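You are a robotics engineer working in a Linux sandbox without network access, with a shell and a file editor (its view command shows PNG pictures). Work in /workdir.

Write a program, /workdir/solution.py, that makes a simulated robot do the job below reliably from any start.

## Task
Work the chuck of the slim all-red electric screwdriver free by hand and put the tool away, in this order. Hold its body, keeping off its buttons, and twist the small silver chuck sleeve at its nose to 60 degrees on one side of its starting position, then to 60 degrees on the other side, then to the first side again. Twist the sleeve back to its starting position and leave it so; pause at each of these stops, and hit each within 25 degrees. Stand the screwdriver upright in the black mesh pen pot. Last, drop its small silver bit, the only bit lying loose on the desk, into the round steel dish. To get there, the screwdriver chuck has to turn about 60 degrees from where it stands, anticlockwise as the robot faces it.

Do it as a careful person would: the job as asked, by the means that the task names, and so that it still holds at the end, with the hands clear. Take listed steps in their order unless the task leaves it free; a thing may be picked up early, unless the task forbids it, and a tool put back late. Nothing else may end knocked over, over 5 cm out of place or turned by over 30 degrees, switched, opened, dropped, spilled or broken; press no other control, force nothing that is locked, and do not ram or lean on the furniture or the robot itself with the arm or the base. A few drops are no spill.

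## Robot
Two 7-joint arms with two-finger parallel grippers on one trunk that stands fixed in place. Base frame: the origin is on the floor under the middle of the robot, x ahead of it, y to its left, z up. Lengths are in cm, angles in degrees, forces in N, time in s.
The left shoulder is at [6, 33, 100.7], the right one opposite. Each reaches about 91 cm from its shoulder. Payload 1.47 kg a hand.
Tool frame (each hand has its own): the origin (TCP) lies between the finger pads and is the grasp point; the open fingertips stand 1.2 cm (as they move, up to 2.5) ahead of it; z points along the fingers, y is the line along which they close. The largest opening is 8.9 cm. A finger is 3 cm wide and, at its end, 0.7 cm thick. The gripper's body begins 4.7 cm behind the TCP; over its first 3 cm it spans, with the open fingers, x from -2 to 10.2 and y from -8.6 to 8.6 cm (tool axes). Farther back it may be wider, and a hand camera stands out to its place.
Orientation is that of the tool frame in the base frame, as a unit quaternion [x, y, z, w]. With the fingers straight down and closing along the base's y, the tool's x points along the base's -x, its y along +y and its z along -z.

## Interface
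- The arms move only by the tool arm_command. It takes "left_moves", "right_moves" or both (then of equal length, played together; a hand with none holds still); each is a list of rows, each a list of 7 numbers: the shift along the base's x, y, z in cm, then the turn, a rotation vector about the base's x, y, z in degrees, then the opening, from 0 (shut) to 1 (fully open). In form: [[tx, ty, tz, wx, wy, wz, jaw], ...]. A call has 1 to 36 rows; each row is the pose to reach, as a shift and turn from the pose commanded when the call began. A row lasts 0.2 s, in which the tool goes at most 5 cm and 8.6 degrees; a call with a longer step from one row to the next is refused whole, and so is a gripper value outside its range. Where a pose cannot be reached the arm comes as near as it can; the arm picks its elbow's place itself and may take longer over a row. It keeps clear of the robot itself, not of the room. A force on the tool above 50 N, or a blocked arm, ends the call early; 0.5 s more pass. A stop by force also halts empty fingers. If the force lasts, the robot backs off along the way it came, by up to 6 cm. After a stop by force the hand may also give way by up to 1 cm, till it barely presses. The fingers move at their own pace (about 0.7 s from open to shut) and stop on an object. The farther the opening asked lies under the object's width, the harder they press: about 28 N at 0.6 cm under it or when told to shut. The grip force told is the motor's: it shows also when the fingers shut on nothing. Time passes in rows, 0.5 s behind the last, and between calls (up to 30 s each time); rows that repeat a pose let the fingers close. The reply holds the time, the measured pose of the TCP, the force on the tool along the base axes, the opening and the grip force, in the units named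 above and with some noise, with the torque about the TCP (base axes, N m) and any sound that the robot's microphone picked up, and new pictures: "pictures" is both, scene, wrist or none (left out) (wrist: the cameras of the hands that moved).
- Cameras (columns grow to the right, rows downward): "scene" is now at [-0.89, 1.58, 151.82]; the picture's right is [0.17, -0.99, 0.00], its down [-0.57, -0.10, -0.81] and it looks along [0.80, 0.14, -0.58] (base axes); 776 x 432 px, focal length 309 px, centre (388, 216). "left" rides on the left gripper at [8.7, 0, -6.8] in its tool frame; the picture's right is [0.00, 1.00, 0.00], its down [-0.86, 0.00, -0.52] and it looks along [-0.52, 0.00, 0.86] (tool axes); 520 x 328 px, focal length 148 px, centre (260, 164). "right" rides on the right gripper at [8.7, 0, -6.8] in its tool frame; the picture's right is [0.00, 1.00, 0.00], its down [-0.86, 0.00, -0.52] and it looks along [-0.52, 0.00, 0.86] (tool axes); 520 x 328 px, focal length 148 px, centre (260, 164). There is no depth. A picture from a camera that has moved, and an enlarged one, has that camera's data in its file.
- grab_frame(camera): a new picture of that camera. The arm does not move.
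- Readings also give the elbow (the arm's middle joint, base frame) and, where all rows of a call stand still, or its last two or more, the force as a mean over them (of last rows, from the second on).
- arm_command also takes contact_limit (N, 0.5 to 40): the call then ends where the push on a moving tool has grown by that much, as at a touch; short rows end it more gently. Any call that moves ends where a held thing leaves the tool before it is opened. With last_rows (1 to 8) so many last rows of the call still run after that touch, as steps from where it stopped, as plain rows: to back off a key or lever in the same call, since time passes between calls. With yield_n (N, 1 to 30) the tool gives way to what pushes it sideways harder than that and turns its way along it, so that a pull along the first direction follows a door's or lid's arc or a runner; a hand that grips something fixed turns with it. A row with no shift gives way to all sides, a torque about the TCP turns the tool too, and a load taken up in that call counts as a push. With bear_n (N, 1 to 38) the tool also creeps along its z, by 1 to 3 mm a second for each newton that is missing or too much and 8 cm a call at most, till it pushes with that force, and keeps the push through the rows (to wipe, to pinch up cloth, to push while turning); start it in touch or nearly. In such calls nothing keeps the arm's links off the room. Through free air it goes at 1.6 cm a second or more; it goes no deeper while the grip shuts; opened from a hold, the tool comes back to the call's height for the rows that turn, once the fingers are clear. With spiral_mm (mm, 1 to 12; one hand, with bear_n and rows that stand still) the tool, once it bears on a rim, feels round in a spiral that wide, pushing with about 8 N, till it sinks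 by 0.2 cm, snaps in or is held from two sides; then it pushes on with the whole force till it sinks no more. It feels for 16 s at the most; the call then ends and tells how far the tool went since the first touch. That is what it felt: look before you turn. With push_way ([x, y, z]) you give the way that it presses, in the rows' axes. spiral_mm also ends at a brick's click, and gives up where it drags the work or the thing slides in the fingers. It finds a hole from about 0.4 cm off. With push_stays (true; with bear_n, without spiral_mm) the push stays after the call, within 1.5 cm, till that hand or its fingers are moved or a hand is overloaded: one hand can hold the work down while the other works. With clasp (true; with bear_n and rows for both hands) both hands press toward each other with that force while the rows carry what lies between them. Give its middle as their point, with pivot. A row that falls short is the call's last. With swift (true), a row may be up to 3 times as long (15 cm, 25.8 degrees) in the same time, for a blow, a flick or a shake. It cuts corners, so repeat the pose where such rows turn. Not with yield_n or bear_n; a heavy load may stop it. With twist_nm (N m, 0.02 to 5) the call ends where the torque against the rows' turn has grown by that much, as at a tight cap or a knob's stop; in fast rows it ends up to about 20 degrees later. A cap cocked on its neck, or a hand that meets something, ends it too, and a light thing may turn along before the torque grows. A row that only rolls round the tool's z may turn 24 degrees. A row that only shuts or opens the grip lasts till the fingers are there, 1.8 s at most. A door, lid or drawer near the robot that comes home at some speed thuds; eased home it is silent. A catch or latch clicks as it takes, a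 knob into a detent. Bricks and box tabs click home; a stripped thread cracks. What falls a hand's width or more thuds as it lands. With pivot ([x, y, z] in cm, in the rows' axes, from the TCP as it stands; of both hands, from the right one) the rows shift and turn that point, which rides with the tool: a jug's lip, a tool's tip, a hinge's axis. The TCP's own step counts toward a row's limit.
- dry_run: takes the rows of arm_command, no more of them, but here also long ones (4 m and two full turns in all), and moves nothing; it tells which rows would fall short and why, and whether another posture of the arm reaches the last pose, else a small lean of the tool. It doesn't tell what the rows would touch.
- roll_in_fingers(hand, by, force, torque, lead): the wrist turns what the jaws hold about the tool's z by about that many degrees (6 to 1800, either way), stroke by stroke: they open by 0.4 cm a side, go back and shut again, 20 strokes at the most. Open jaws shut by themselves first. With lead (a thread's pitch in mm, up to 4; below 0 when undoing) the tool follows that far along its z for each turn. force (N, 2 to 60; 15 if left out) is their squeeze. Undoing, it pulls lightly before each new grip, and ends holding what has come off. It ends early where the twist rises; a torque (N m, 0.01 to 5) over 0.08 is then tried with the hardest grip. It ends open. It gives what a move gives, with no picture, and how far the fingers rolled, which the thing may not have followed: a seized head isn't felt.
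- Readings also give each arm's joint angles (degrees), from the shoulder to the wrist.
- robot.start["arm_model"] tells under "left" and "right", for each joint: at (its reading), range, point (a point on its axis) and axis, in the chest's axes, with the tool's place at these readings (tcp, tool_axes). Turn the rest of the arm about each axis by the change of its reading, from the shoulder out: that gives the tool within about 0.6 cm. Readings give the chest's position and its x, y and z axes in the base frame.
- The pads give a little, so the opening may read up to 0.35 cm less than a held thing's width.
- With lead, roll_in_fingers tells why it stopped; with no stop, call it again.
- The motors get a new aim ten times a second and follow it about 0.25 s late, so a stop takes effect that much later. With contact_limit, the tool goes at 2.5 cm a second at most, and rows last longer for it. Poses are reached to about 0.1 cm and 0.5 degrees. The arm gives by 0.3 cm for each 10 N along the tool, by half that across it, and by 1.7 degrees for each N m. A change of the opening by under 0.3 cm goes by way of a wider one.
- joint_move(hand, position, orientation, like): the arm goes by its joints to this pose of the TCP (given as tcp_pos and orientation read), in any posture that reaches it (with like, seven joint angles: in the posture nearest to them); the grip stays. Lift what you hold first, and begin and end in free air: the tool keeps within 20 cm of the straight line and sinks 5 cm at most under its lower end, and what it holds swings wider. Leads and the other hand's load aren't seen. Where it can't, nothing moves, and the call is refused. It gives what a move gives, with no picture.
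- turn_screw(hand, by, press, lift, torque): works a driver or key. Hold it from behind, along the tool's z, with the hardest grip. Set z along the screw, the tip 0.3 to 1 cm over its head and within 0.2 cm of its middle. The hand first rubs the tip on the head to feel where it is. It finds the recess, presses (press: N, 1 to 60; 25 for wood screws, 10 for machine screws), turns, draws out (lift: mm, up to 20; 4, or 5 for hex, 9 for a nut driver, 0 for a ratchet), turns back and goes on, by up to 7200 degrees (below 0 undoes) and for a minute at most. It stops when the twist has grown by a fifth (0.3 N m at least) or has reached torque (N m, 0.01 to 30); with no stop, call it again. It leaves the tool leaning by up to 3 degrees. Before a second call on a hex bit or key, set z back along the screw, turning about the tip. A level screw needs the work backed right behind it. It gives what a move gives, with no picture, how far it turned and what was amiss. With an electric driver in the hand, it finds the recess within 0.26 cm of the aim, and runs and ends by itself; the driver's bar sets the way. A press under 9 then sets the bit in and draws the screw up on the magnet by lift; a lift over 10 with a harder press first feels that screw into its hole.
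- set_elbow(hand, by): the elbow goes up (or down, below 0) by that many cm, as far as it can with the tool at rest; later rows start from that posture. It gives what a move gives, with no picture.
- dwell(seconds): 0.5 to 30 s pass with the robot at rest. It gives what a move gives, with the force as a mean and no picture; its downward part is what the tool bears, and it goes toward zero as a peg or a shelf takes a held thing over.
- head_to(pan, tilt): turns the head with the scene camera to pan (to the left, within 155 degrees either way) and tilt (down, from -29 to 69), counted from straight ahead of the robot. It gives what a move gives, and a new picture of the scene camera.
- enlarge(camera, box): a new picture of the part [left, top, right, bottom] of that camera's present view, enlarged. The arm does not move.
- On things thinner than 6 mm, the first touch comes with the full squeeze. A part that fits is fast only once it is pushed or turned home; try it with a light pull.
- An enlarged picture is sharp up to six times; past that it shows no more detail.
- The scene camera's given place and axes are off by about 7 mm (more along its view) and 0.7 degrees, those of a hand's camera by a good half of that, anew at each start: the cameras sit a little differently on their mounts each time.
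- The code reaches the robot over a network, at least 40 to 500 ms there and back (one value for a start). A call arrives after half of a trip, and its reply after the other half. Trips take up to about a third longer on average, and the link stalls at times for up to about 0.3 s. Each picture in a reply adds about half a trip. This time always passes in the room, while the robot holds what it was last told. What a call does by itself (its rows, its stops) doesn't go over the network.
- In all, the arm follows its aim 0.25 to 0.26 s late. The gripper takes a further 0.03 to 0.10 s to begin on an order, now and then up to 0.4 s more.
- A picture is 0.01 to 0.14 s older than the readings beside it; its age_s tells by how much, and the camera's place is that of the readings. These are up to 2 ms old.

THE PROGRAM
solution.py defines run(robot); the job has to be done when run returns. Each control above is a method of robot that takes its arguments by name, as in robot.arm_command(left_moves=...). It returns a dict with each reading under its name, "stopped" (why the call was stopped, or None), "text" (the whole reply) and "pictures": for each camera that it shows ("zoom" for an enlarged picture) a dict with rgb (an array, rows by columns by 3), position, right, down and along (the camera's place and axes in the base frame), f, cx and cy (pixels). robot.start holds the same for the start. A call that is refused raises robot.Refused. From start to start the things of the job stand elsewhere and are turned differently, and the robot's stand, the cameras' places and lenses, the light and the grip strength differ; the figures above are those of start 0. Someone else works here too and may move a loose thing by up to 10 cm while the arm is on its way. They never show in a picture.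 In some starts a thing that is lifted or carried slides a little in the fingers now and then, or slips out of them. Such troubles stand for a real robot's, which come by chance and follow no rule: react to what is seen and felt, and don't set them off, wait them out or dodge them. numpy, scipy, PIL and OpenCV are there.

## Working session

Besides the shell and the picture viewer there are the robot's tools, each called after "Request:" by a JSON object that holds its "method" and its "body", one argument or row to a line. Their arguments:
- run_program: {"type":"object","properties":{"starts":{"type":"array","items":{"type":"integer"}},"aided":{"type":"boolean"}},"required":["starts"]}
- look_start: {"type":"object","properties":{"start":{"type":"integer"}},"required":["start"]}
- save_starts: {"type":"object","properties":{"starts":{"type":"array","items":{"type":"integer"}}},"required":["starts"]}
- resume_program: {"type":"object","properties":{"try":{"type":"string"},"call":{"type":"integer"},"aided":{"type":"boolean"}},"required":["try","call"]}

Start 0 reads:
time: 0.0
left_tcp_pos: [41.74, 20.04, 108.2]
left_orientation: [0.0, 1.0, 0.0, 0.0]
left_force: [0.1, 0.2, -0.3]
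left_moment: [0.0, -0.01, 0.02]
left_width: 8.88
left_gripper_force: 0.1
left_joint angles: [37.8, -19.8, -14.7, 117.2, -5.0, 82.0, -155.3]
left_elbow: [2.49, 37.29, 130.5]
right_tcp_pos: [43.74, -15.18, 106.39]
right_orientation: [0.001, 1.0, 0.0, 0.001]
right_force: [-0.8, 0.0, -0.2]
right_moment: [-0.02, -0.02, -0.04]
right_width: 8.88
right_gripper_force: 0.1
right_joint angles: [86.2, -21.2, -51.1, 113.3, -16.6, 80.7, -140.1]
right_elbow: [9.85, -40.8, 129.3]
chest position: [-0.0, 0.0, 100.69]
chest axes: [[1.0, -0.0002, 0.0], [0.0002, 1.0, 0.0], [0.0, 0.0, 1.0]]
head pan, tilt: [9.6, 35.6]
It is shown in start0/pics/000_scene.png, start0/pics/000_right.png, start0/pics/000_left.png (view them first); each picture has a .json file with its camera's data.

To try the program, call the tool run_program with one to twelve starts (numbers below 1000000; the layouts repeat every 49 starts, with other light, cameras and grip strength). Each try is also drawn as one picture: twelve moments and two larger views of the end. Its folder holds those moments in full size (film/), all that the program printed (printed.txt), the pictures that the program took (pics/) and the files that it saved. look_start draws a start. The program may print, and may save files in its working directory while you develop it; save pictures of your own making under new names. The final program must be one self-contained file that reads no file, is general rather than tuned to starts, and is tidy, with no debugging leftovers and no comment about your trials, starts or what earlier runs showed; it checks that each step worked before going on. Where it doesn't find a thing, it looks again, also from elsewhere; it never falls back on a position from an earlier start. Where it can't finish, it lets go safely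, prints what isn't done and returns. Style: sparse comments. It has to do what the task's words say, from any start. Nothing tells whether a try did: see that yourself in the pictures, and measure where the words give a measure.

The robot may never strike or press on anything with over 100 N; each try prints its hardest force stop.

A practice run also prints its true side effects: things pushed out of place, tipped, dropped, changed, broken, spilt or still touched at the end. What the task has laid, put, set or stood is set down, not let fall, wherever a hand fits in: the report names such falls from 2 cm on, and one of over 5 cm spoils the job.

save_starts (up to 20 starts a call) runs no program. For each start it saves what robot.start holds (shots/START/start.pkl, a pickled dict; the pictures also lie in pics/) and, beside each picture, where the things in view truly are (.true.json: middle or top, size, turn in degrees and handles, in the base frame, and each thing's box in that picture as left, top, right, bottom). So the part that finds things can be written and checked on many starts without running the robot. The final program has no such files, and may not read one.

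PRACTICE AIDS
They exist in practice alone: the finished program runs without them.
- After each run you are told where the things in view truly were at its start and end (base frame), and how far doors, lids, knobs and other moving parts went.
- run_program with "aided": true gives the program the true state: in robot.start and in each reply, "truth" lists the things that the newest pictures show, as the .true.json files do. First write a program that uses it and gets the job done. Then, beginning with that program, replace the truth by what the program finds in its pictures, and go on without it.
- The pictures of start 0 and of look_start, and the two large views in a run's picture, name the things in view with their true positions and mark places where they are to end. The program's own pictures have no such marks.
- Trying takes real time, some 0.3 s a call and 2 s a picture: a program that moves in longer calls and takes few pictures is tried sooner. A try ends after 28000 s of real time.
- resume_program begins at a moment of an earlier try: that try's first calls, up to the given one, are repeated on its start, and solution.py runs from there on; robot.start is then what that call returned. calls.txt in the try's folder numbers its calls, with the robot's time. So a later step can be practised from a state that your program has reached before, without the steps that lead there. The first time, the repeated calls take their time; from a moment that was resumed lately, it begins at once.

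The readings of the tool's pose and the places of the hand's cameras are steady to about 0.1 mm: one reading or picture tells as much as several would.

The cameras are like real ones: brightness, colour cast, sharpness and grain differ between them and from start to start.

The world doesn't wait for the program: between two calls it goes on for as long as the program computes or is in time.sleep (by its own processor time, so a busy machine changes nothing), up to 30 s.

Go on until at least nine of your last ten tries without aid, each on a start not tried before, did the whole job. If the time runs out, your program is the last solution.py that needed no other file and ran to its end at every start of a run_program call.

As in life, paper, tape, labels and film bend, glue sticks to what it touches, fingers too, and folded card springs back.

```bash
cd /workdir; ls -laR . | head -50; cat start0/pics/*.json; nproc; free -g; python3 -V; pip list 2>/dev/null
```

```text
.:
total 16
drwxr-xr-x  4 agent agent 4096 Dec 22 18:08 .
drwxr-xr-x 22 root  root  4096 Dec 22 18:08 ..
drwxr-xr-x  2 agent agent 4096 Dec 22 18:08 pics
drwxr-xr-x  3 agent agent 4096 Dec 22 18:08 start0

./pics:
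total 8
drwxr-xr-x 2 agent agent 4096 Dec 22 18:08 .
drwxr-xr-x 4 agent agent 4096 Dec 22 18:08 ..

./start0:
total 12
drwxr-xr-x 3 agent agent 4096 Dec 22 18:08 .
drwxr-xr-x 4 agent agent 4096 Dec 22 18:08 ..
drwxr-xr-x 2 agent agent 4096 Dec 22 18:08 pics

./start0/pics:
total 904
drwxr-xr-x 2 agent agent   4096 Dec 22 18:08 .
drwxr-xr-x 3 agent agent   4096 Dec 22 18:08 ..
-rw-r--r-- 1 agent agent    195 Jan  1  1970 000_left.json
-rw-r--r-- 1 agent agent 228442 Jan  1  1970 000_left.png
-rw-r--r-- 1 agent agent    195 Jan  1  1970 000_right.json
-rw-r--r-- 1 agent agent 243316 Jan  1  1970 000_right.png
-rw-r--r-- 1 agent agent    194 Jan  1  1970 000_scene.json
-rw-r--r-- 1 agent agent 426219 Jan  1  1970 000_scene.png
{"position": [33.06, 20.12, 114.95], "right": [-0.0004, 1.0, -0.0005], "down": [0.8558, 0.0006, 0.5173], "along": [0.5173, -0.0003, -0.8558], "f": 147.8, "cx": 260.0, "cy": 164.0, "age_s": 0.039}{"position": [34.97, -15.18, 113.12], "right": [0.0001, 1.0, -0.0007], "down": [0.8548, 0.0002, 0.5189], "along": [0.5189, -0.0007, -0.8548], "f": 147.8, "cx": 260.0, "cy": 164.0, "age_s": 0.042}{"position": [-0.89, 1.58, 151.82], "right": [0.1668, -0.986, 0.0], "down": [-0.5742, -0.0971, -0.8129], "along": [0.8015, 0.1356, -0.5824], "f": 309.1, "cx": 388.0, "cy": 216.0, "age_s": 0.035}2
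               total        used        free      shared  buff/cache   available
Mem:               3           0           3           0           0           3
Swap:              0           0           0
Python 3.13.15
```

View /workdir/start0/pics/000_scene.png

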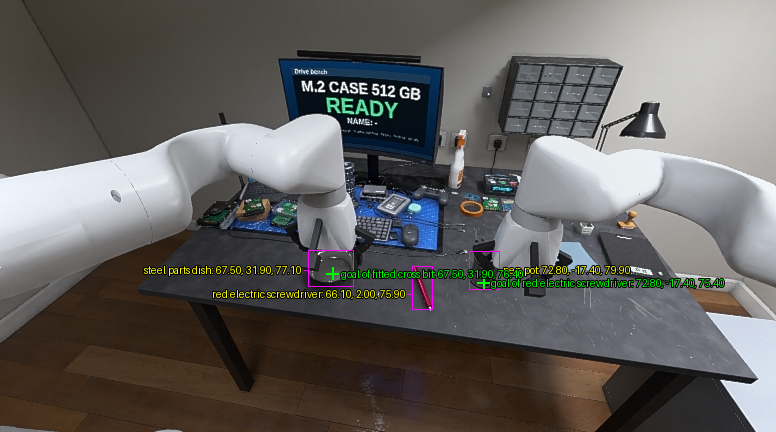

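View /workdir/start0/pics/000_right.png

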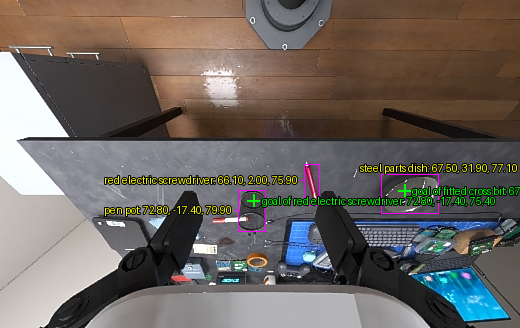

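View /workdir/start0/pics/000_left.png

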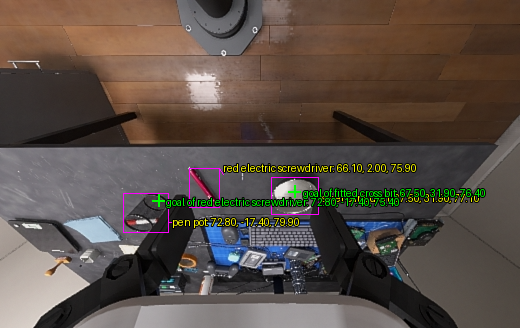

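Request:
{"method": "save_starts", "body": {
  "starts": [0,1,2,3,4,5,6,7,8,9,10,11,12,13,14,15,16,17,18,19]
}}

```text
shots/0: start.pkl, pics/000_scene.true.json, pics/000_right.true.json, pics/000_left.true.json
shots/1: start.pkl, pics/000_scene.true.json, pics/000_right.true.json, pics/000_left.true.json
shots/2: start.pkl, pics/000_scene.true.json, pics/000_right.true.json, pics/000_left.true.json
shots/3: start.pkl, pics/000_scene.true.json, pics/000_right.true.json, pics/000_left.true.json
shots/4: start.pkl, pics/000_scene.true.json, pics/000_right.true.json, pics/000_left.true.json
shots/5: start.pkl, pics/000_scene.true.json, pics/000_right.true.json, pics/000_left.true.json
shots/6: start.pkl, pics/000_scene.true.json, pics/000_right.true.json, pics/000_left.true.json
shots/7: start.pkl, pics/000_scene.true.json, pics/000_right.true.json, pics/000_left.true.json
shots/8: start.pkl, pics/000_scene.true.json, pics/000_right.true.json, pics/000_left.true.json
shots/9: start.pkl, pics/000_scene.true.json, pics/000_right.true.json, pics/000_left.true.json
shots/10: start.pkl, pics/000_scene.true.json, pics/000_right.true.json, pics/000_left.true.json
shots/11: start.pkl, pics/000_scene.true.json, pics/000_right.true.json, pics/000_left.true.json
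shots/12: start.pkl, pics/000_scene.true.json, pics/000_right.true.json, pics/000_left.true.json
shots/13: start.pkl, pics/000_scene.true.json, pics/000_right.true.json, pics/000_left.true.json
shots/14: start.pkl, pics/000_scene.true.json, pics/000_right.true.json, pics/000_left.true.json
shots/15: start.pkl, pics/000_scene.true.json, pics/000_right.true.json, pics/000_left.true.json
shots/16: start.pkl, pics/000_scene.true.json, pics/000_right.true.json, pics/000_left.true.json
shots/17: start.pkl, pics/000_scene.true.json, pics/000_right.true.json, pics/000_left.true.json
shots/18: start.pkl, pics/000_scene.true.json, pics/000_right.true.json, pics/000_left.true.json
shots/19: start.pkl, pics/000_scene.true.json, pics/000_right.true.json, pics/000_left.true.json
```

Request:
{"method": "look_start", "body": {
  "start": 1
}}

```text
time: 0.0
left_tcp_pos: [45.79, 30.1, 102.3]
left_orientation: [0.0, 1.0, 0.0, 0.0]
left_force: [0.6, 0.4, -0.5]
left_moment: [0.0, 0.0, -0.01]
left_width: 8.87
left_gripper_force: 0.0
left_joint angles: [73.0, -31.6, -55.8, 122.2, -26.3, 78.2, -152.7]
left_elbow: [6.57, 46.44, 127.1]
right_tcp_pos: [37.48, -11.42, 107.17]
right_orientation: [0.0, 1.0, 0.0, 0.0]
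right_force: [-0.4, 0.1, -0.2]
right_moment: [-0.01, -0.06, -0.01]
right_width: 8.9
right_gripper_force: 0.0
right_joint angles: [47.7, -19.3, -11.0, 118.8, -3.7, 80.2, -142.1]
right_elbow: [3.47, -37.25, 129.92]
chest position: [0.01, -0.0, 100.72]
chest axes: [[1.0, -0.0002, 0.0], [0.0002, 1.0, 0.0], [0.0, 0.0, 1.0]]
head pan, tilt: [33.8, 53.0]
pictures: runs/002_start1/pics/000_scene.png, runs/002_start1/pics/000_right.png, runs/002_start1/pics/000_left.png
```

```bash
cd /workdir; ls shots/0 shots/0/pics; for f in shots/0/pics/*.true.json; do echo $f; cat $f; echo; done; python3 -c "
import pickle
d=pickle.load(open('shots/0/start.pkl','rb'))
for k,v in d.items():
    if k!='pictures': print(k, repr(v))
print({k:{a:(b if a!='rgb' else b.shape) for a,b in v.items()} for k,v in d['pictures'].items()})
import cv2,scipy,numpy; print(cv2.__version__,scipy.__version__,numpy.__version__)
"; python3 -c "import mujoco"; python3 -c "import torch"; python3 -c "import sklearn"; python3 -c "import matplotlib"; which gcc cc g++
```

```text
shots/0:
pics
start.pkl

shots/0/pics:
000_left.json
000_left.png
000_left.true.json
000_right.json
000_right.png
000_right.true.json
000_scene.json
000_scene.png
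000_scene.true.json
shots/0/pics/000_left.true.json
{"time_s": 0.0, "things": [{"name": "red electric screwdriver", "centre": [66.1, 2.0, 75.9], "size": [16.4, 1.8, 1.8], "yaw": -159.0, "tilt": 0, "foot_top_z": [75.0, 76.8], "box": [189, 168, 219, 207]}, {"name": "pen pot", "top": [72.8, -17.4, 75.4], "size": [5.5, 5.5], "yaw": -84.0}, {"name": "dish", "top": [67.5, 31.9, 76.4], "size": [9.4, 9.4], "yaw": -133.0}, {"name": "pen pot", "centre": [72.8, -17.4, 79.9], "size": [8.0, 8.0, 9.8], "yaw": -84.0, "tilt": 0, "foot_top_z": [75.0, 84.8], "box": [123, 193, 168, 232]}, {"name": "steel parts dish", "centre": [67.5, 31.9, 77.1], "size": [15.0, 14.6, 4.2], "yaw": -133.0, "tilt": 0, "foot_top_z": [75.0, 79.2], "box": [271, 177, 318, 214]}]}
shots/0/pics/000_right.true.json
{"time_s": 0.0, "things": [{"name": "red electric screwdriver", "centre": [66.1, 2.0, 75.9], "size": [16.4, 1.8, 1.8], "yaw": -159.0, "tilt": 0, "foot_top_z": [75.0, 76.8], "box": [304, 164, 319, 205]}, {"name": "pen pot", "top": [72.8, -17.4, 75.4], "size": [5.5, 5.5], "yaw": -84.0}, {"name": "dish", "top": [67.5, 31.9, 76.4], "size": [9.4, 9.4], "yaw": -133.0}, {"name": "pen pot", "centre": [72.8, -17.4, 79.9], "size": [8.0, 8.0, 9.8], "yaw": -84.0, "tilt": 0, "foot_top_z": [75.0, 84.8], "box": [238, 190, 265, 231]}, {"name": "steel parts dish", "centre": [67.5, 31.9, 77.1], "size": [15.0, 14.6, 4.2], "yaw": -133.0, "tilt": 0, "foot_top_z": [75.0, 79.2], "box": [381, 174, 438, 213]}]}
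shots/0/pics/000_scene.true.json
{"time_s": 0.0, "things": [{"name": "red electric screwdriver", "centre": [66.1, 2.0, 75.9], "size": [16.4, 1.8, 1.8], "yaw": -159.0, "tilt": 0, "foot_top_z": [75.0, 76.8], "box": [412, 266, 432, 309]}, {"name": "pen pot", "top": [72.8, -17.4, 75.4], "size": [5.5, 5.5], "yaw": -84.0}, {"name": "dish", "top": [67.5, 31.9, 76.4], "size": [9.4, 9.4], "yaw": -133.0}, {"name": "pen pot", "centre": [72.8, -17.4, 79.9], "size": [8.0, 8.0, 9.8], "yaw": -84.0, "tilt": 0, "foot_top_z": [75.0, 84.8], "box": [469, 251, 499, 289]}, {"name": "steel parts dish", "centre": [67.5, 31.9, 77.1], "size": [15.0, 14.6, 4.2], "yaw": -133.0, "tilt": 0, "foot_top_z": [75.0, 79.2], "box": [308, 250, 353, 286]}]}
stopped None
text 'time: 0.0\nleft_tcp_pos: [41.74, 20.04, 108.2]\nleft_orientation: [0.0, 1.0, 0.0, 0.0]\nleft_force: [0.1, 0.2, -0.3]\nleft_moment: [0.0, -0.01, 0.02]\nleft_width: 8.88\nleft_gripper_force: 0.1\nleft_joint angles: [37.8, -19.8, -14.7, 117.2, -5.0, 82.0, -155.3]\nleft_elbow: [2.49, 37.29, 130.5]\nright_tcp_pos: [43.74, -15.18, 106.39]\nright_orientation: [0.001, 1.0, 0.0, 0.001]\nright_force: [-0.8, 0.0, -0.2]\nright_moment: [-0.02, -0.02, -0.04]\nright_width: 8.88\nright_gripper_force: 0.1\nright_joint angles: [86.2, -21.2, -51.1, 113.3, -16.6, 80.7, -140.1]\nright_elbow: [9.85, -40.8, 129.3]\nchest position: [-0.0, 0.0, 100.69]\nchest axes: [[1.0, -0.0002, 0.0], [0.0002, 1.0, 0.0], [0.0, 0.0, 1.0]]\nhead pan, tilt: [9.6, 35.6]'
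time 0.0
left_tcp_pos [41.74, 20.04, 108.2]
left_orientation [0.0, 1.0, 0.0, 0.0]
left_force [0.1, 0.2, -0.3]
left_moment [0.0, -0.01, 0.02]
left_width 8.88
left_gripper_force 0.1
left_joint angles [37.8, -19.8, -14.7, 117.2, -5.0, 82.0, -155.3]
left_elbow [2.49, 37.29, 130.5]
right_tcp_pos [43.74, -15.18, 106.39]
right_orientation [0.001, 1.0, 0.0, 0.001]
right_force [-0.8, 0.0, -0.2]
right_moment [-0.02, -0.02, -0.04]
right_width 8.88
right_gripper_force 0.1
right_joint angles [86.2, -21.2, -51.1, 113.3, -16.6, 80.7, -140.1]
right_elbow [9.85, -40.8, 129.3]
chest position [-0.0, 0.0, 100.69]
chest axes [[1.0, -0.0002, 0.0], [0.0002, 1.0, 0.0], [0.0, 0.0, 1.0]]
head pan, tilt [9.6, 35.6]
arm_model {'left': {'at': [37.8, -19.84, -14.65, 117.24, -4.98, 82.03, -155.34], 'range': [[-175.0, 175.0], [-116.0, 118.0], [-175.0, 175.0], [-3.0, 181.0], [-175.0, 175.0], [-95.0, 178.0], [-175.0, 175.0]], 'point': [[6.0, 33.0, 0.0], [6.0, 33.0, 0.0], [-1.86, 39.1, 27.56], [2.73, 37.22, 29.28], [34.81, 23.22, 32.18], [34.81, 23.22, 32.18], [41.71, 20.05, 22.48]], 'axis': [[0.0, 0.0, -1.0], [0.613, 0.7901, 0.0], [0.2682, -0.208, -0.9406], [0.405, 0.9103, -0.0859], [-0.8999, 0.4135, 0.1386], [0.4175, 0.9087, 0.0001], [0.0, -0.0001, 1.0]], 'slides': [False, False, False, False, False, False, False], 'tcp': [41.71, 20.05, 7.5], 'tool_axes': [[-1.0, 0.0003, 0.0], [0.0003, 1.0, 0.0001], [0.0, 0.0001, -1.0]]}, 'right': {'at': [86.19, -21.16, -51.06, 113.28, -16.58, 80.7, -140.11], 'range': [[-175.0, 175.0], [-116.0, 118.0], [-175.0, 175.0], [-3.0, 181.0], [-175.0, 175.0], [-95.0, 178.0], [-175.0, 175.0]], 'point': [[6.0, -33.0, 0.0], [6.0, -33.0, 0.0], [5.3, -43.55, 27.33], [9.58, -40.75, 28.52], [37.87, -20.03, 30.36], [37.87, -20.03, 30.36], [43.72, -15.16, 20.67]], 'axis': [[0.0, 0.0, 1.0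], [-0.9978, 0.0664, 0.0], [-0.024, -0.3601, 0.9326], [-0.579, 0.7655, 0.2807], [0.7581, 0.6321, -0.1603], [-0.6406, 0.7679, -0.0011], [0.0017, 0.0, -1.0]], 'slides': [False, False, False, False, False, False, False], 'tcp': [43.75, -15.16, 5.69], 'tool_axes': [[-1.0, 0.0009, -0.0017], [0.0009, 1.0, 0.0], [0.0017, 0.0, -1.0]]}}
{'scene': {'position': array([ -0.89,   1.58, 151.82]), 'right': array([ 0.1668, -0.986 ,  0.    ]), 'down': array([-0.5742, -0.0971, -0.8129]), 'along': array([ 0.8015,  0.1356, -0.5824]), 'f': 309.1, 'cx': 388.0, 'cy': 216.0, 'age_s': 0.035, 'rgb': (432, 776, 3)}, 'right': {'position': array([ 34.97, -15.18, 113.12]), 'right': array([ 1.e-04,  1.e+00, -7.e-04]), 'down': array([8.548e-01, 2.000e-04, 5.189e-01]), 'along': array([ 5.189e-01, -7.000e-04, -8.548e-01]), 'f': 147.8, 'cx': 260.0, 'cy': 164.0, 'age_s': 0.042, 'rgb': (328, 520, 3)}, 'left': {'position': array([ 33.06,  20.12, 114.95]), 'right': array([-4.e-04,  1.e+00, -5.e-04]), 'down': array([8.558e-01, 6.000e-04, 5.173e-01]), 'along': array([ 5.173e-01, -3.000e-04, -8.558e-01]), 'f': 147.8, 'cx': 260.0, 'cy': 164.0, 'age_s': 0.039, 'rgb': (328, 520, 3)}}
4.12.0 1.16.1 2.3.5Traceback (most recent call last):
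  File "<string>", line 1, in <module>
    import torch
ModuleNotFoundError: No module named 'torch'
Traceback (most recent call last):
  File "<string>", line 1, in <module>
    import sklearn
ModuleNotFoundError: No module named 'sklearn'
Traceback (most recent call last):
  File "<string>", line 1, in <module>
    import matplotlib
ModuleNotFoundError: No module named 'matplotlib'
which: no gcc in (/usr/local/sbin:/usr/local/bin:/usr/sbin:/usr/bin:/sbin:/bin)
which: no cc in (/usr/local/sbin:/usr/local/bin:/usr/sbin:/usr/bin:/sbin:/bin)
which: no g++ in (/usr/local/sbin:/usr/local/bin:/usr/sbin:/usr/bin:/sbin:/bin)
```

View /workdir/runs/002_start1/pics/000_scene.png

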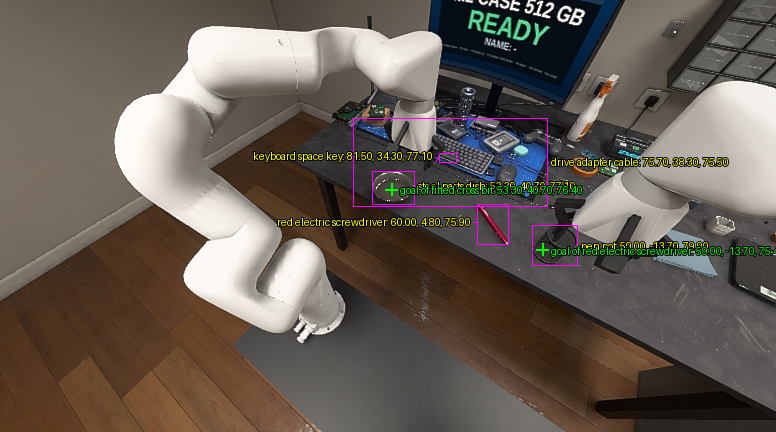

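Request:
{"method": "save_starts", "body": {
  "starts": [20,21,22,23,24,25,26,27,28,29,30,31,32,33,34,35,36,37,38,39]
}}

```text
shots/20: start.pkl, pics/000_scene.true.json, pics/000_right.true.json, pics/000_left.true.json
shots/21: start.pkl, pics/000_scene.true.json, pics/000_right.true.json, pics/000_left.true.json
shots/22: start.pkl, pics/000_scene.true.json, pics/000_right.true.json, pics/000_left.true.json
shots/23: start.pkl, pics/000_scene.true.json, pics/000_right.true.json, pics/000_left.true.json
shots/24: start.pkl, pics/000_scene.true.json, pics/000_right.true.json, pics/000_left.true.json
shots/25: start.pkl, pics/000_scene.true.json, pics/000_right.true.json, pics/000_left.true.json
shots/26: start.pkl, pics/000_scene.true.json, pics/000_right.true.json, pics/000_left.true.json
shots/27: start.pkl, pics/000_scene.true.json, pics/000_right.true.json, pics/000_left.true.json
shots/28: start.pkl, pics/000_scene.true.json, pics/000_right.true.json, pics/000_left.true.json
shots/29: start.pkl, pics/000_scene.true.json, pics/000_right.true.json, pics/000_left.true.json
shots/30: start.pkl, pics/000_scene.true.json, pics/000_right.true.json, pics/000_left.true.json
shots/31: start.pkl, pics/000_scene.true.json, pics/000_right.true.json, pics/000_left.true.json
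shots/32: start.pkl, pics/000_scene.true.json, pics/000_right.true.json, pics/000_left.true.json
shots/33: start.pkl, pics/000_scene.true.json, pics/000_right.true.json, pics/000_left.true.json
shots/34: start.pkl, pics/000_scene.true.json, pics/000_right.true.json, pics/000_left.true.json
shots/35: start.pkl, pics/000_scene.true.json, pics/000_right.true.json, pics/000_left.true.json
shots/36: start.pkl, pics/000_scene.true.json, pics/000_right.true.json, pics/000_left.true.json
shots/37: start.pkl, pics/000_scene.true.json, pics/000_right.true.json, pics/000_left.true.json
shots/38: start.pkl, pics/000_scene.true.json, pics/000_right.true.json, pics/000_left.true.json
shots/39: start.pkl, pics/000_scene.true.json, pics/000_right.true.json, pics/000_left.true.json
```

Request:
{"method": "save_starts", "body": {
  "starts": [40,41,42,43,44,45,46,47,48,49,50]
}}

```text
shots/40: start.pkl, pics/000_scene.true.json, pics/000_right.true.json, pics/000_left.true.json
shots/41: start.pkl, pics/000_scene.true.json, pics/000_right.true.json, pics/000_left.true.json
shots/42: start.pkl, pics/000_scene.true.json, pics/000_right.true.json, pics/000_left.true.json
shots/43: start.pkl, pics/000_scene.true.json, pics/000_right.true.json, pics/000_left.true.json
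shots/44: start.pkl, pics/000_scene.true.json, pics/000_right.true.json, pics/000_left.true.json
shots/45: start.pkl, pics/000_scene.true.json, pics/000_right.true.json, pics/000_left.true.json
shots/46: start.pkl, pics/000_scene.true.json, pics/000_right.true.json, pics/000_left.true.json
shots/47: start.pkl, pics/000_scene.true.json, pics/000_right.true.json, pics/000_left.true.json
shots/48: start.pkl, pics/000_scene.true.json, pics/000_right.true.json, pics/000_left.true.json
shots/49: start.pkl, pics/000_scene.true.json, pics/000_right.true.json, pics/000_left.true.json
shots/50: start.pkl, pics/000_scene.true.json, pics/000_right.true.json, pics/000_left.true.json
```

```bash
cd /workdir; cat > tab.py <<'E'
import json,glob,pickle
names={}
for s in range(51):
    th={}
    for f in glob.glob(f'shots/{s}/pics/*.true.json'):
        for t in json.load(open(f))['things']:
            if 'centre' in t: th[t['name']]=t
            names[t['name']]=t
    d=pickle.load(open(f'shots/{s}/start.pkl','rb'))
    def g(n):
        t=th.get(n)
        return f"{t['centre']} {t['yaw']}" if t else None
    print(s,'SD',g('red electric screwdriver'),'POT',g('pen pot'),'DISH',g('steel parts dish'),'BIT',g('fitted cross bit'),d['head pan, tilt'],d['chest position'], d['left_tcp_pos'],d['right_tcp_pos'])
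for n,t in names.items(): print(t)
E
python3 tab.py
```

```text
0 SD [66.1, 2.0, 75.9] -159.0 POT [72.8, -17.4, 79.9] -84.0 DISH [67.5, 31.9, 77.1] -133.0 BIT None [9.6, 35.6] [-0.0, 0.0, 100.69] [41.74, 20.04, 108.2] [43.74, -15.18, 106.39]
1 SD [60.0, 4.8, 75.9] -126.0 POT [59.0, -13.7, 79.9] 6.0 DISH [53.3, 40.7, 77.1] 57.0 BIT None [33.8, 53.0] [0.01, -0.0, 100.72] [45.79, 30.1, 102.3] [37.48, -11.42, 107.17]
2 SD [60.1, -4.2, 75.9] 170.0 POT [62.1, -27.5, 79.9] -93.0 DISH [53.4, 36.1, 77.1] -74.0 BIT None [4.9, 54.3] [-0.0, 0.0, 100.69] [34.99, 17.57, 110.85] [42.25, -18.91, 100.87]
3 SD [54.1, -3.9, 75.9] -101.0 POT [73.3, -12.3, 79.9] 7.0 DISH [66.4, 31.5, 77.1] -41.0 BIT None [29.8, 44.2] [0.01, 0.01, 100.7] [42.49, 18.34, 105.39] [44.0, -14.31, 103.95]
4 SD [52.7, 5.7, 75.9] 120.0 POT [59.9, -29.0, 79.9] -80.0 DISH [58.1, 45.6, 77.1] 0.0 BIT None [-5.7, 43.3] [-0.01, 0.0, 100.72] [39.46, 24.16, 108.85] [37.6, -11.02, 111.28]
5 SD [68.6, 5.0, 75.9] -175.0 POT None DISH [59.4, 30.5, 77.1] 125.0 BIT None [6.4, 38.8] [-0.0, 0.0, 100.7] [43.39, 16.13, 106.22] [37.07, -12.61, 107.73]
6 SD [59.5, 7.6, 75.9] -146.0 POT [70.3, -17.0, 79.9] -11.0 DISH [67.7, 25.5, 77.1] -27.0 BIT None [-5.6, 44.0] [-0.01, 0.0, 100.7] [39.12, 24.71, 105.56] [37.44, -11.46, 108.35]
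7 SD [59.9, 2.4, 75.9] -118.0 POT [53.2, -23.4, 79.9] 106.0 DISH [58.6, 46.9, 77.1] -15.0 BIT None [2.9, 39.1] [-0.01, 0.02, 100.71] [41.49, 20.53, 102.89] [38.51, -7.06, 105.52]
8 SD [57.7, 5.9, 75.9] -128.0 POT [61.1, -13.0, 79.9] -45.0 DISH [57.0, 36.4, 77.1] -30.0 BIT None [13.9, 47.0] [-0.0, 0.01, 100.7] [37.04, 27.75, 107.29] [44.61, -12.39, 101.92]
9 SD [63.6, -8.0, 75.9] 180.0 POT [59.3, -18.6, 79.9] -139.0 DISH [55.4, 35.6, 77.1] -106.0 BIT None [7.6, 46.6] [0.01, -0.0, 100.7] [40.41, 22.55, 104.5] [37.5, -11.28, 109.5]
10 SD [58.1, 1.6, 75.9] -145.0 POT [52.9, -33.9, 79.9] 162.0 DISH None BIT None [-8.7, 43.9] [-0.01, 0.01, 100.69] [34.48, 18.53, 110.65] [44.11, -13.96, 102.76]
11 SD [63.5, 2.2, 75.9] -122.0 POT [61.8, -14.8, 79.9] 166.0 DISH [56.5, 43.4, 77.1] -17.0 BIT None [20.5, 36.0] [-0.01, -0.0, 100.72] [37.62, 26.94, 109.57] [51.58, -9.3, 104.6]
12 SD [43.9, -2.8, 75.9] 165.0 POT [57.3, -17.3, 79.9] -123.0 DISH [47.5, 40.3, 77.1] 131.0 BIT None [15.5, 59.4] [0.01, -0.01, 100.7] [39.31, 24.43, 109.51] [44.05, -14.17, 103.0]
13 SD [31.8, -7.4, 75.9] 135.0 POT [47.5, -19.4, 79.9] -55.0 DISH [44.2, 25.1, 77.1] 16.0 BIT [36.6, 15.0, 75.2] -90.0 [15.2, 62.4] [-0.01, 0.01, 100.69] [36.47, 14.25, 108.14] [44.02, -14.23, 102.57]
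14 SD [68.8, 3.7, 75.9] 123.0 POT [53.5, -16.9, 79.9] 55.0 DISH None BIT None [26.5, 49.5] [-0.01, 0.0, 100.7] [34.55, 18.46, 111.29] [45.14, -10.28, 105.25]
15 SD [61.8, 5.5, 75.9] -178.0 POT [73.3, -12.6, 79.9] -10.0 DISH None BIT None [22.8, 44.8] [0.0, 0.0, 100.7] [37.24, 27.5, 107.07] [45.79, -6.79, 102.5]
16 SD [48.3, -7.8, 75.9] 142.0 POT [64.0, -24.1, 79.9] 153.0 DISH [55.5, 33.3, 77.1] -20.0 BIT None [8.2, 53.3] [0.01, -0.0, 100.71] [42.38, 18.52, 105.38] [37.75, -10.38, 106.81]
17 SD [56.9, -3.0, 75.9] 125.0 POT [61.3, -33.1, 79.9] 167.0 DISH [53.1, 34.6, 77.1] 113.0 BIT None [-6.3, 54.9] [-0.0, 0.01, 100.7] [41.07, 21.35, 103.75] [35.28, -16.99, 109.47]
18 SD [53.6, -4.4, 75.9] -111.0 POT [52.7, -26.0, 79.9] -51.0 DISH [47.0, 25.2, 77.1] 5.0 BIT None [4.6, 52.3] [0.01, 0.0, 100.7] [37.57, 11.03, 111.11] [43.64, -15.43, 103.85]
19 SD [72.3, 12.6, 75.9] 118.0 POT [67.7, -2.2, 79.9] 23.0 DISH [66.1, 37.5, 77.1] -84.0 BIT None [31.6, 52.4] [-0.02, 0.0, 100.71] [40.86, 32.17, 106.57] [39.04, -2.96, 106.13]
20 SD [73.4, -8.4, 75.9] -103.0 POT [70.2, -28.6, 79.9] -49.0 DISH [58.4, 43.2, 77.1] -22.0 BIT None [4.2, 45.1] [0.01, 0.02, 100.71] [42.17, 19.06, 103.32] [40.93, -21.6, 106.74]
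21 SD [59.7, 15.9, 75.9] -160.0 POT [60.4, -15.5, 79.9] -157.0 DISH None BIT None [20.1, 45.7] [0.0, -0.0, 100.72] [38.64, 25.47, 111.28] [45.93, -5.61, 102.17]
22 SD [69.6, 13.4, 75.9] -109.0 POT [56.9, -15.9, 79.9] 81.0 DISH [57.1, 41.3, 77.1] -72.0 BIT None [21.6, 47.0] [-0.0, -0.01, 100.7] [38.52, 25.64, 110.44] [37.94, -9.68, 108.01]
23 SD [67.9, -7.4, 75.9] 107.0 POT None DISH [63.6, 45.1, 77.1] 153.0 BIT None [11.3, 46.8] [0.01, -0.01, 100.68] [41.28, 20.96, 106.42] [38.08, -56.97, 106.58]
24 SD [61.4, 1.6, 75.9] -117.0 POT [53.1, -14.3, 79.9] 10.0 DISH [58.9, 38.0, 77.1] 137.0 BIT None [-6.6, 65.4] [0.0, -0.02, 100.69] [39.91, 23.43, 107.8] [48.56, -9.2, 105.38]
25 SD [45.0, 1.0, 75.9] 107.0 POT [54.8, -19.6, 79.9] -68.0 DISH [58.7, 47.9, 77.1] 145.0 BIT None [-0.8, 65.2] [-0.0, -0.0, 100.7] [37.69, 26.79, 108.67] [45.64, -7.67, 103.17]
26 SD [53.6, -8.0, 75.9] -120.0 POT [53.0, -23.8, 79.9] -59.0 DISH [54.9, 32.3, 77.1] -3.0 BIT None [-0.6, 48.3] [-0.0, 0.01, 100.7] [40.87, 21.69, 102.39] [41.33, -20.8, 104.51]
27 SD [56.7, 1.4, 75.9] -158.0 POT [52.6, -8.8, 79.9] 73.0 DISH [57.5, 24.8, 77.1] 97.0 BIT None [26.1, 44.3] [0.02, -0.01, 100.7] [40.95, 21.56, 106.52] [38.11, -9.05, 107.41]
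28 SD [69.3, 2.1, 75.9] 120.0 POT [62.7, -15.8, 79.9] -86.0 DISH [61.3, 36.5, 77.1] 141.0 BIT None [8.8, 43.0] [-0.0, -0.01, 100.73] [39.23, 24.55, 107.27] [38.07, -9.17, 109.24]
29 SD [45.3, -0.4, 75.9] 128.0 POT [61.7, -16.7, 79.9] 102.0 DISH [58.2, 47.8, 77.1] -173.0 BIT None [24.6, 51.3] [-0.02, 0.01, 100.71] [37.48, 27.12, 108.51] [38.78, -5.45, 108.97]
30 SD [63.4, -18.5, 75.9] -178.0 POT [50.0, -33.7, 79.9] -114.0 DISH [52.9, 23.5, 77.1] -135.0 BIT None [-17.9, 57.0] [0.0, 0.01, 100.69] [43.62, 15.45, 105.13] [39.93, -23.41, 105.19]
31 SD [63.2, -0.2, 75.9] -123.0 POT [56.4, -18.9, 79.9] -42.0 DISH [48.3, 29.8, 77.1] 128.0 BIT None [10.8, 42.1] [-0.0, -0.0, 100.7] [34.06, 19.32, 111.3] [44.39, -13.15, 103.61]
32 SD [60.1, 11.5, 75.9] -169.0 POT [60.7, -18.2, 79.9] -56.0 DISH [49.4, 44.8, 77.1] 33.0 BIT None [-1.4, 44.9] [-0.0, -0.02, 100.69] [38.14, 26.21, 110.96] [38.77, -5.64, 103.69]
33 SD [55.6, 17.7, 75.9] 172.0 POT [67.4, -3.2, 79.9] -74.0 DISH [63.6, 48.5, 77.1] 73.0 BIT None [1.3, 57.5] [-0.0, -0.01, 100.7] [51.02, 41.0, 107.9] [38.86, -4.82, 108.16]
34 SD [68.8, 3.8, 75.9] -152.0 POT [59.9, -30.9, 79.9] 130.0 DISH [65.0, 42.1, 77.1] 13.0 BIT None [8.4, 48.0] [0.0, 0.01, 100.71] [45.53, 28.9, 101.32] [43.92, -14.73, 105.49]
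35 SD [59.5, 7.1, 75.9] 151.0 POT [64.8, -21.2, 79.9] 112.0 DISH [63.0, 50.2, 77.1] 31.0 BIT None [22.1, 54.8] [0.0, -0.01, 100.71] [40.46, 31.1, 108.08] [52.29, -7.66, 108.75]
36 SD [66.7, -0.3, 75.9] 171.0 POT [71.9, -20.3, 79.9] 21.0 DISH [64.0, 31.2, 77.1] -2.0 BIT None [-11.6, 43.2] [-0.0, -0.01, 100.7] [41.84, 19.79, 108.05] [42.68, -17.89, 101.24]
37 SD [54.8, 3.7, 75.9] -109.0 POT [72.6, -9.4, 79.9] -139.0 DISH [59.0, 28.0, 77.1] -153.0 BIT None [2.4, 47.8] [0.01, -0.01, 100.72] [41.79, 19.9, 103.55] [45.21, -9.95, 104.21]
38 SD [58.0, -9.7, 75.9] 176.0 POT [53.4, -25.1, 79.9] 147.0 DISH [59.6, 44.4, 77.1] -91.0 BIT None [13.3, 46.0] [-0.02, -0.01, 100.69] [40.0, 23.28, 107.77] [44.06, -14.09, 103.38]
39 SD [63.9, 9.4, 75.9] -162.0 POT [59.3, -8.5, 79.9] -57.0 DISH [53.9, 42.9, 77.1] -68.0 BIT None [32.2, 44.5] [0.01, 0.01, 100.72] [28.04, 66.45, 101.43] [44.8, -11.62, 101.88]
40 SD [67.4, 13.9, 75.9] -116.0 POT [62.7, -3.2, 79.9] 153.0 DISH None BIT None [22.0, 44.0] [0.02, -0.01, 100.69] [38.06, 26.31, 109.98] [38.41, -7.58, 110.52]
41 SD [57.4, -13.0, 75.9] -169.0 POT [61.4, -22.8, 79.9] -84.0 DISH [57.7, 36.7, 77.1] 43.0 BIT None [-11.8, 43.9] [-0.0, 0.01, 100.69] [41.3, 20.91, 103.27] [34.86, -17.81, 111.27]
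42 SD [58.4, 5.5, 75.9] -133.0 POT [59.2, -10.6, 79.9] -14.0 DISH [54.2, 42.5, 77.1] 161.0 BIT None [3.6, 55.2] [0.01, -0.01, 100.71] [55.22, 33.93, 102.63] [38.17, -8.66, 105.88]
43 SD [59.0, -10.9, 75.9] 146.0 POT [59.5, -28.4, 79.9] 52.0 DISH [60.3, 48.0, 77.1] -135.0 BIT None [11.3, 43.0] [0.01, 0.01, 100.71] [41.59, 20.29, 105.94] [42.24, -18.93, 102.08]
44 SD [66.9, -5.7, 75.9] 115.0 POT [58.8, -23.3, 79.9] 91.0 DISH [59.3, 43.6, 77.1] 67.0 BIT None [14.2, 51.4] [-0.0, 0.0, 100.7] [41.56, 20.34, 104.02] [36.23, -14.8, 110.61]
45 SD [52.6, 0.5, 75.9] 102.0 POT [54.9, -16.3, 79.9] 125.0 DISH [54.4, 28.6, 77.1] 54.0 BIT None [18.4, 49.3] [-0.02, 0.02, 100.72] [39.32, 24.42, 105.14] [37.64, -10.88, 109.92]
46 SD [61.3, 9.6, 75.9] -149.0 POT [64.1, -11.6, 79.9] -97.0 DISH None BIT None [27.6, 52.0] [0.0, -0.01, 100.72] [38.73, 25.3, 111.31] [37.64, -10.77, 107.07]
47 SD [43.4, -52.7, 75.9] 101.0 POT [26.0, -65.9, 79.9] -137.0 DISH [58.7, -41.0, 77.1] -176.0 BIT None [-60.5, 59.6] [-0.02, 0.0, 100.7] [39.03, -3.3, 108.36] [42.01, -48.39, 105.12]
48 SD [58.7, -4.0, 75.9] -109.0 POT [66.5, -20.5, 79.9] -90.0 DISH [60.4, 39.7, 77.1] 96.0 BIT None [-6.5, 55.8] [-0.03, -0.01, 100.68] [41.65, 20.19, 106.7] [44.06, -14.18, 101.92]
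49 SD [66.1, 2.0, 75.9] -159.0 POT [72.8, -17.4, 79.9] -84.0 DISH [67.5, 31.9, 77.1] -133.0 BIT None [24.0, 39.3] [0.02, -0.02, 100.7] [46.4, 25.37, 105.75] [43.82, -14.92, 103.56]
50 SD [60.0, 4.8, 75.9] -126.0 POT [59.0, -13.7, 79.9] 6.0 DISH [53.3, 40.7, 77.1] 57.0 BIT None [-0.3, 47.0] [-0.01, -0.0, 100.7] [46.63, 26.48, 101.06] [37.28, -12.0, 107.31]
{'name': 'red electric screwdriver', 'centre': [60.0, 4.8, 75.9], 'size': [16.4, 1.8, 1.8], 'yaw': -126.0, 'tilt': 0, 'foot_top_z': [75.0, 76.8], 'box': [144, 153, 208, 188]}
{'name': 'pen pot', 'centre': [59.0, -13.7, 79.9], 'size': [8.0, 8.0, 9.8], 'yaw': 6.0, 'tilt': 0, 'foot_top_z': [75.0, 84.8], 'box': [47, 153, 127, 204]}
{'name': 'dish', 'top': [53.3, 40.7, 76.4], 'size': [9.4, 9.4], 'yaw': 57.0}
{'name': 'steel parts dish', 'centre': [53.3, 40.7, 77.1], 'size': [15.0, 14.6, 4.2], 'yaw': 57.0, 'tilt': 0, 'foot_top_z': [75.0, 79.2], 'box': [288, 122, 357, 182]}
{'name': 'drive adapter cable', 'centre': [75.7, 38.3, 75.5], 'corners': [[78.9, -9.1, 75.4], [79.3, 77.5, 76.4], [75.4, 77.3, 75.2], [78.9, -9.1, 75.4]], 'top_z': 80.4, 'box': [153, 207, 416, 235]}
{'name': 'keyboard space key', 'centre': [81.5, 34.3, 77.1], 'handles': [[81.5, 34.3, 77.4]], 'moves': 'slides', 'axis': [0.08, 0.0, -1.0], 'now': -0.0, 'shut_open': [0.0, 0.3], 'box': [265, 224, 300, 229]}
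{'name': 'marker pen', 'centre': [77.5, -26.0, 75.9], 'size': [13.5, 2.0, 1.8], 'yaw': -84.0, 'tilt': 0, 'foot_top_z': [75.0, 76.8], 'box': [119, 211, 157, 219]}
{'name': 'keyboard second shift key', 'centre': [83.3, 22.3, 77.2], 'handles': [[83.3, 22.3, 77.5]], 'moves': 'slides', 'axis': [0.08, 0.0, -1.0], 'now': -0.0, 'shut_open': [0.0, 0.3], 'box': [242, 228, 252, 233]}
{'name': 'black adapter plug', 'centre': [79.5, -5.6, 75.4], 'size': [1.6, 0.8, 3.0], 'yaw': -160.0, 'tilt': 90, 'foot_top_z': [75.0, 75.8]}
{'name': 'black wireless mouse', 'centre': [64.9, 8.2, 77.2], 'size': [6.7, 11.9, 3.4], 'yaw': -86.0, 'tilt': 0, 'foot_top_z': [75.5, 78.9], 'box': [231, 184, 253, 212]}
{'name': 'mouse menu button', 'centre': [67.5, 7.2, 78.7], 'handles': [[67.9, 7.2, 78.9]], 'moves': 'slides', 'axis': [0.0, 0.0, -1.0], 'now': -0.0, 'shut_open': [0.0, 0.1], 'box': [236, 205, 242, 212]}
{'name': 'mouse main button', 'centre': [67.4, 9.6, 78.7], 'handles': [[67.7, 9.6, 78.9]], 'moves': 'slides', 'axis': [0.0, 0.0, -1.0], 'now': -0.0, 'shut_open': [0.0, 0.1], 'box': [243, 204, 249, 211]}
{'name': 'fitted cross bit', 'centre': [36.6, 15.0, 75.2], 'size': [0.5, 0.4, 2.8], 'yaw': -90.0, 'tilt': 90, 'foot_top_z': [75.0, 75.4]}
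{'name': 'free grey cable end', 'centre': [72.7, -10.5, 75.3], 'size': [1.2, 0.7, 3.0], 'yaw': 172.0, 'tilt': 90, 'foot_top_z': [75.0, 75.7]}
{'name': 'keyboard right arrow key', 'centre': [70.2, -66.1, 77.1], 'handles': [[70.2, -66.1, 77.4]], 'moves': 'slides', 'axis': [0.06, -0.06, -1.0], 'now': -0.0, 'shut_open': [0.0, 0.3], 'box': [79, 200, 87, 205]}
{'name': 'keyboard down arrow key', 'centre': [76.4, 14.7, 77.1], 'handles': [[76.4, 14.7, 77.4]], 'moves': 'slides', 'axis': [0.08, 0.0, -1.0], 'now': -0.0, 'shut_open': [0.0, 0.3]}
{'name': 'keyboard left arrow key', 'centre': [72.9, -63.5, 77.1], 'handles': [[72.9, -63.4, 77.4]], 'moves': 'slides', 'axis': [0.06, -0.06, -1.0], 'now': -0.0, 'shut_open': [0.0, 0.3]}
{'name': 'keyboard second control key', 'centre': [74.3, -62.1, 77.1], 'handles': [[74.2, -62.1, 77.4]], 'moves': 'slides', 'axis': [0.06, -0.06, -1.0], 'now': -0.0, 'shut_open': [0.0, 0.3]}
{'name': 'keyboard fn key', 'centre': [76.5, 25.5, 77.1], 'handles': [[76.4, 25.5, 77.4]], 'moves': 'slides', 'axis': [0.08, 0.0, -1.0], 'now': -0.0, 'shut_open': [0.0, 0.3], 'box': [227, 191, 234, 197]}
{'name': 'keyboard second alt key', 'centre': [76.5, 27.4, 77.1], 'handles': [[76.4, 27.4, 77.4]], 'moves': 'slides', 'axis': [0.08, 0.0, -1.0], 'now': -0.0, 'shut_open': [0.0, 0.3], 'box': [234, 191, 240, 197]}
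{'name': 'keyboard up arrow key', 'centre': [78.3, 14.7, 77.2], 'handles': [[78.3, 14.7, 77.5]], 'moves': 'slides', 'axis': [0.08, 0.0, -1.0], 'now': -0.0, 'shut_open': [0.0, 0.3]}
{'name': 'keyboard alt key', 'centre': [76.6, 41.4, 77.1], 'handles': [[76.6, 41.4, 77.4]], 'moves': 'slides', 'axis': [0.08, 0.0, -1.0], 'now': -0.0, 'shut_open': [0.0, 0.3], 'box': [281, 191, 289, 197]}
{'name': 'keyboard sys key', 'centre': [76.6, 43.8, 77.1], 'handles': [[76.6, 43.8, 77.4]], 'moves': 'slides', 'axis': [0.08, 0.0, -1.0], 'now': -0.0, 'shut_open': [0.0, 0.3], 'box': [289, 191, 297, 197]}
{'name': 'keyboard control key', 'centre': [81.6, 51.2, 77.1], 'handles': [[81.6, 51.2, 77.4]], 'moves': 'slides', 'axis': [0.08, 0.0, -1.0], 'now': -0.0, 'shut_open': [0.0, 0.3], 'box': [285, 200, 292, 205]}
{'name': 'keyboard v key', 'centre': [78.4, 36.4, 77.2], 'handles': [[78.4, 36.4, 77.5]], 'moves': 'slides', 'axis': [0.08, 0.0, -1.0], 'now': -0.0, 'shut_open': [0.0, 0.3], 'box': [265, 197, 271, 202]}
{'name': 'keyboard c key', 'centre': [78.5, 38.3, 77.2], 'handles': [[78.4, 38.3, 77.5]], 'moves': 'slides', 'axis': [0.08, 0.0, -1.0], 'now': -0.0, 'shut_open': [0.0, 0.3], 'box': [271, 197, 277, 202]}
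{'name': 'keyboard comma key', 'centre': [78.4, 28.8, 77.2], 'handles': [[78.3, 28.8, 77.5]], 'moves': 'slides', 'axis': [0.08, 0.0, -1.0], 'now': -0.0, 'shut_open': [0.0, 0.3], 'box': [239, 196, 245, 202]}
{'name': 'keyboard full stop key', 'centre': [78.4, 26.9, 77.2], 'handles': [[78.3, 26.9, 77.5]], 'moves': 'slides', 'axis': [0.08, 0.0, -1.0], 'now': -0.0, 'shut_open': [0.0, 0.3], 'box': [233, 196, 239, 202]}
```

```bash
cd /workdir; cat > mont.py <<'E'
import sys,cv2,numpy as np
def mont(files,out,cols=3,scale=1.0,labels=None):
    ims=[cv2.imread(f) if isinstance(f,str) else f for f in files]
    ims=[cv2.resize(i,None,fx=scale,fy=scale,interpolation=cv2.INTER_AREA if scale<1 else cv2.INTER_CUBIC) for i in ims]
    h=max(i.shape[0] for i in ims); w=max(i.shape[1] for i in ims)
    rows=(len(ims)+cols-1)//cols
    M=np.zeros((rows*h,cols*w,3),np.uint8)
    for k,i in enumerate(ims):
        r,c=divmod(k,cols); M[r*h:r*h+i.shape[0],c*w:c*w+i.shape[1]]=i
        lab=labels[k] if labels else (files[k][-28:] if isinstance(files[k],str) else str(k))
        cv2.putText(M,str(lab),(c*w+3,r*h+14),cv2.FONT_HERSHEY_SIMPLEX,0.45,(0,255,255),1,cv2.LINE_AA)
    cv2.imwrite(out,M)
if __name__=='__main__':
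    mont(sys.argv[4:],sys.argv[1],int(sys.argv[2]),float(sys.argv[3]))
E
mkdir -p v; python3 mont.py v/a.png 2 1 shots/{13,47,12,25,30,19}/pics/000_scene.png
```

```text
(no output)
```

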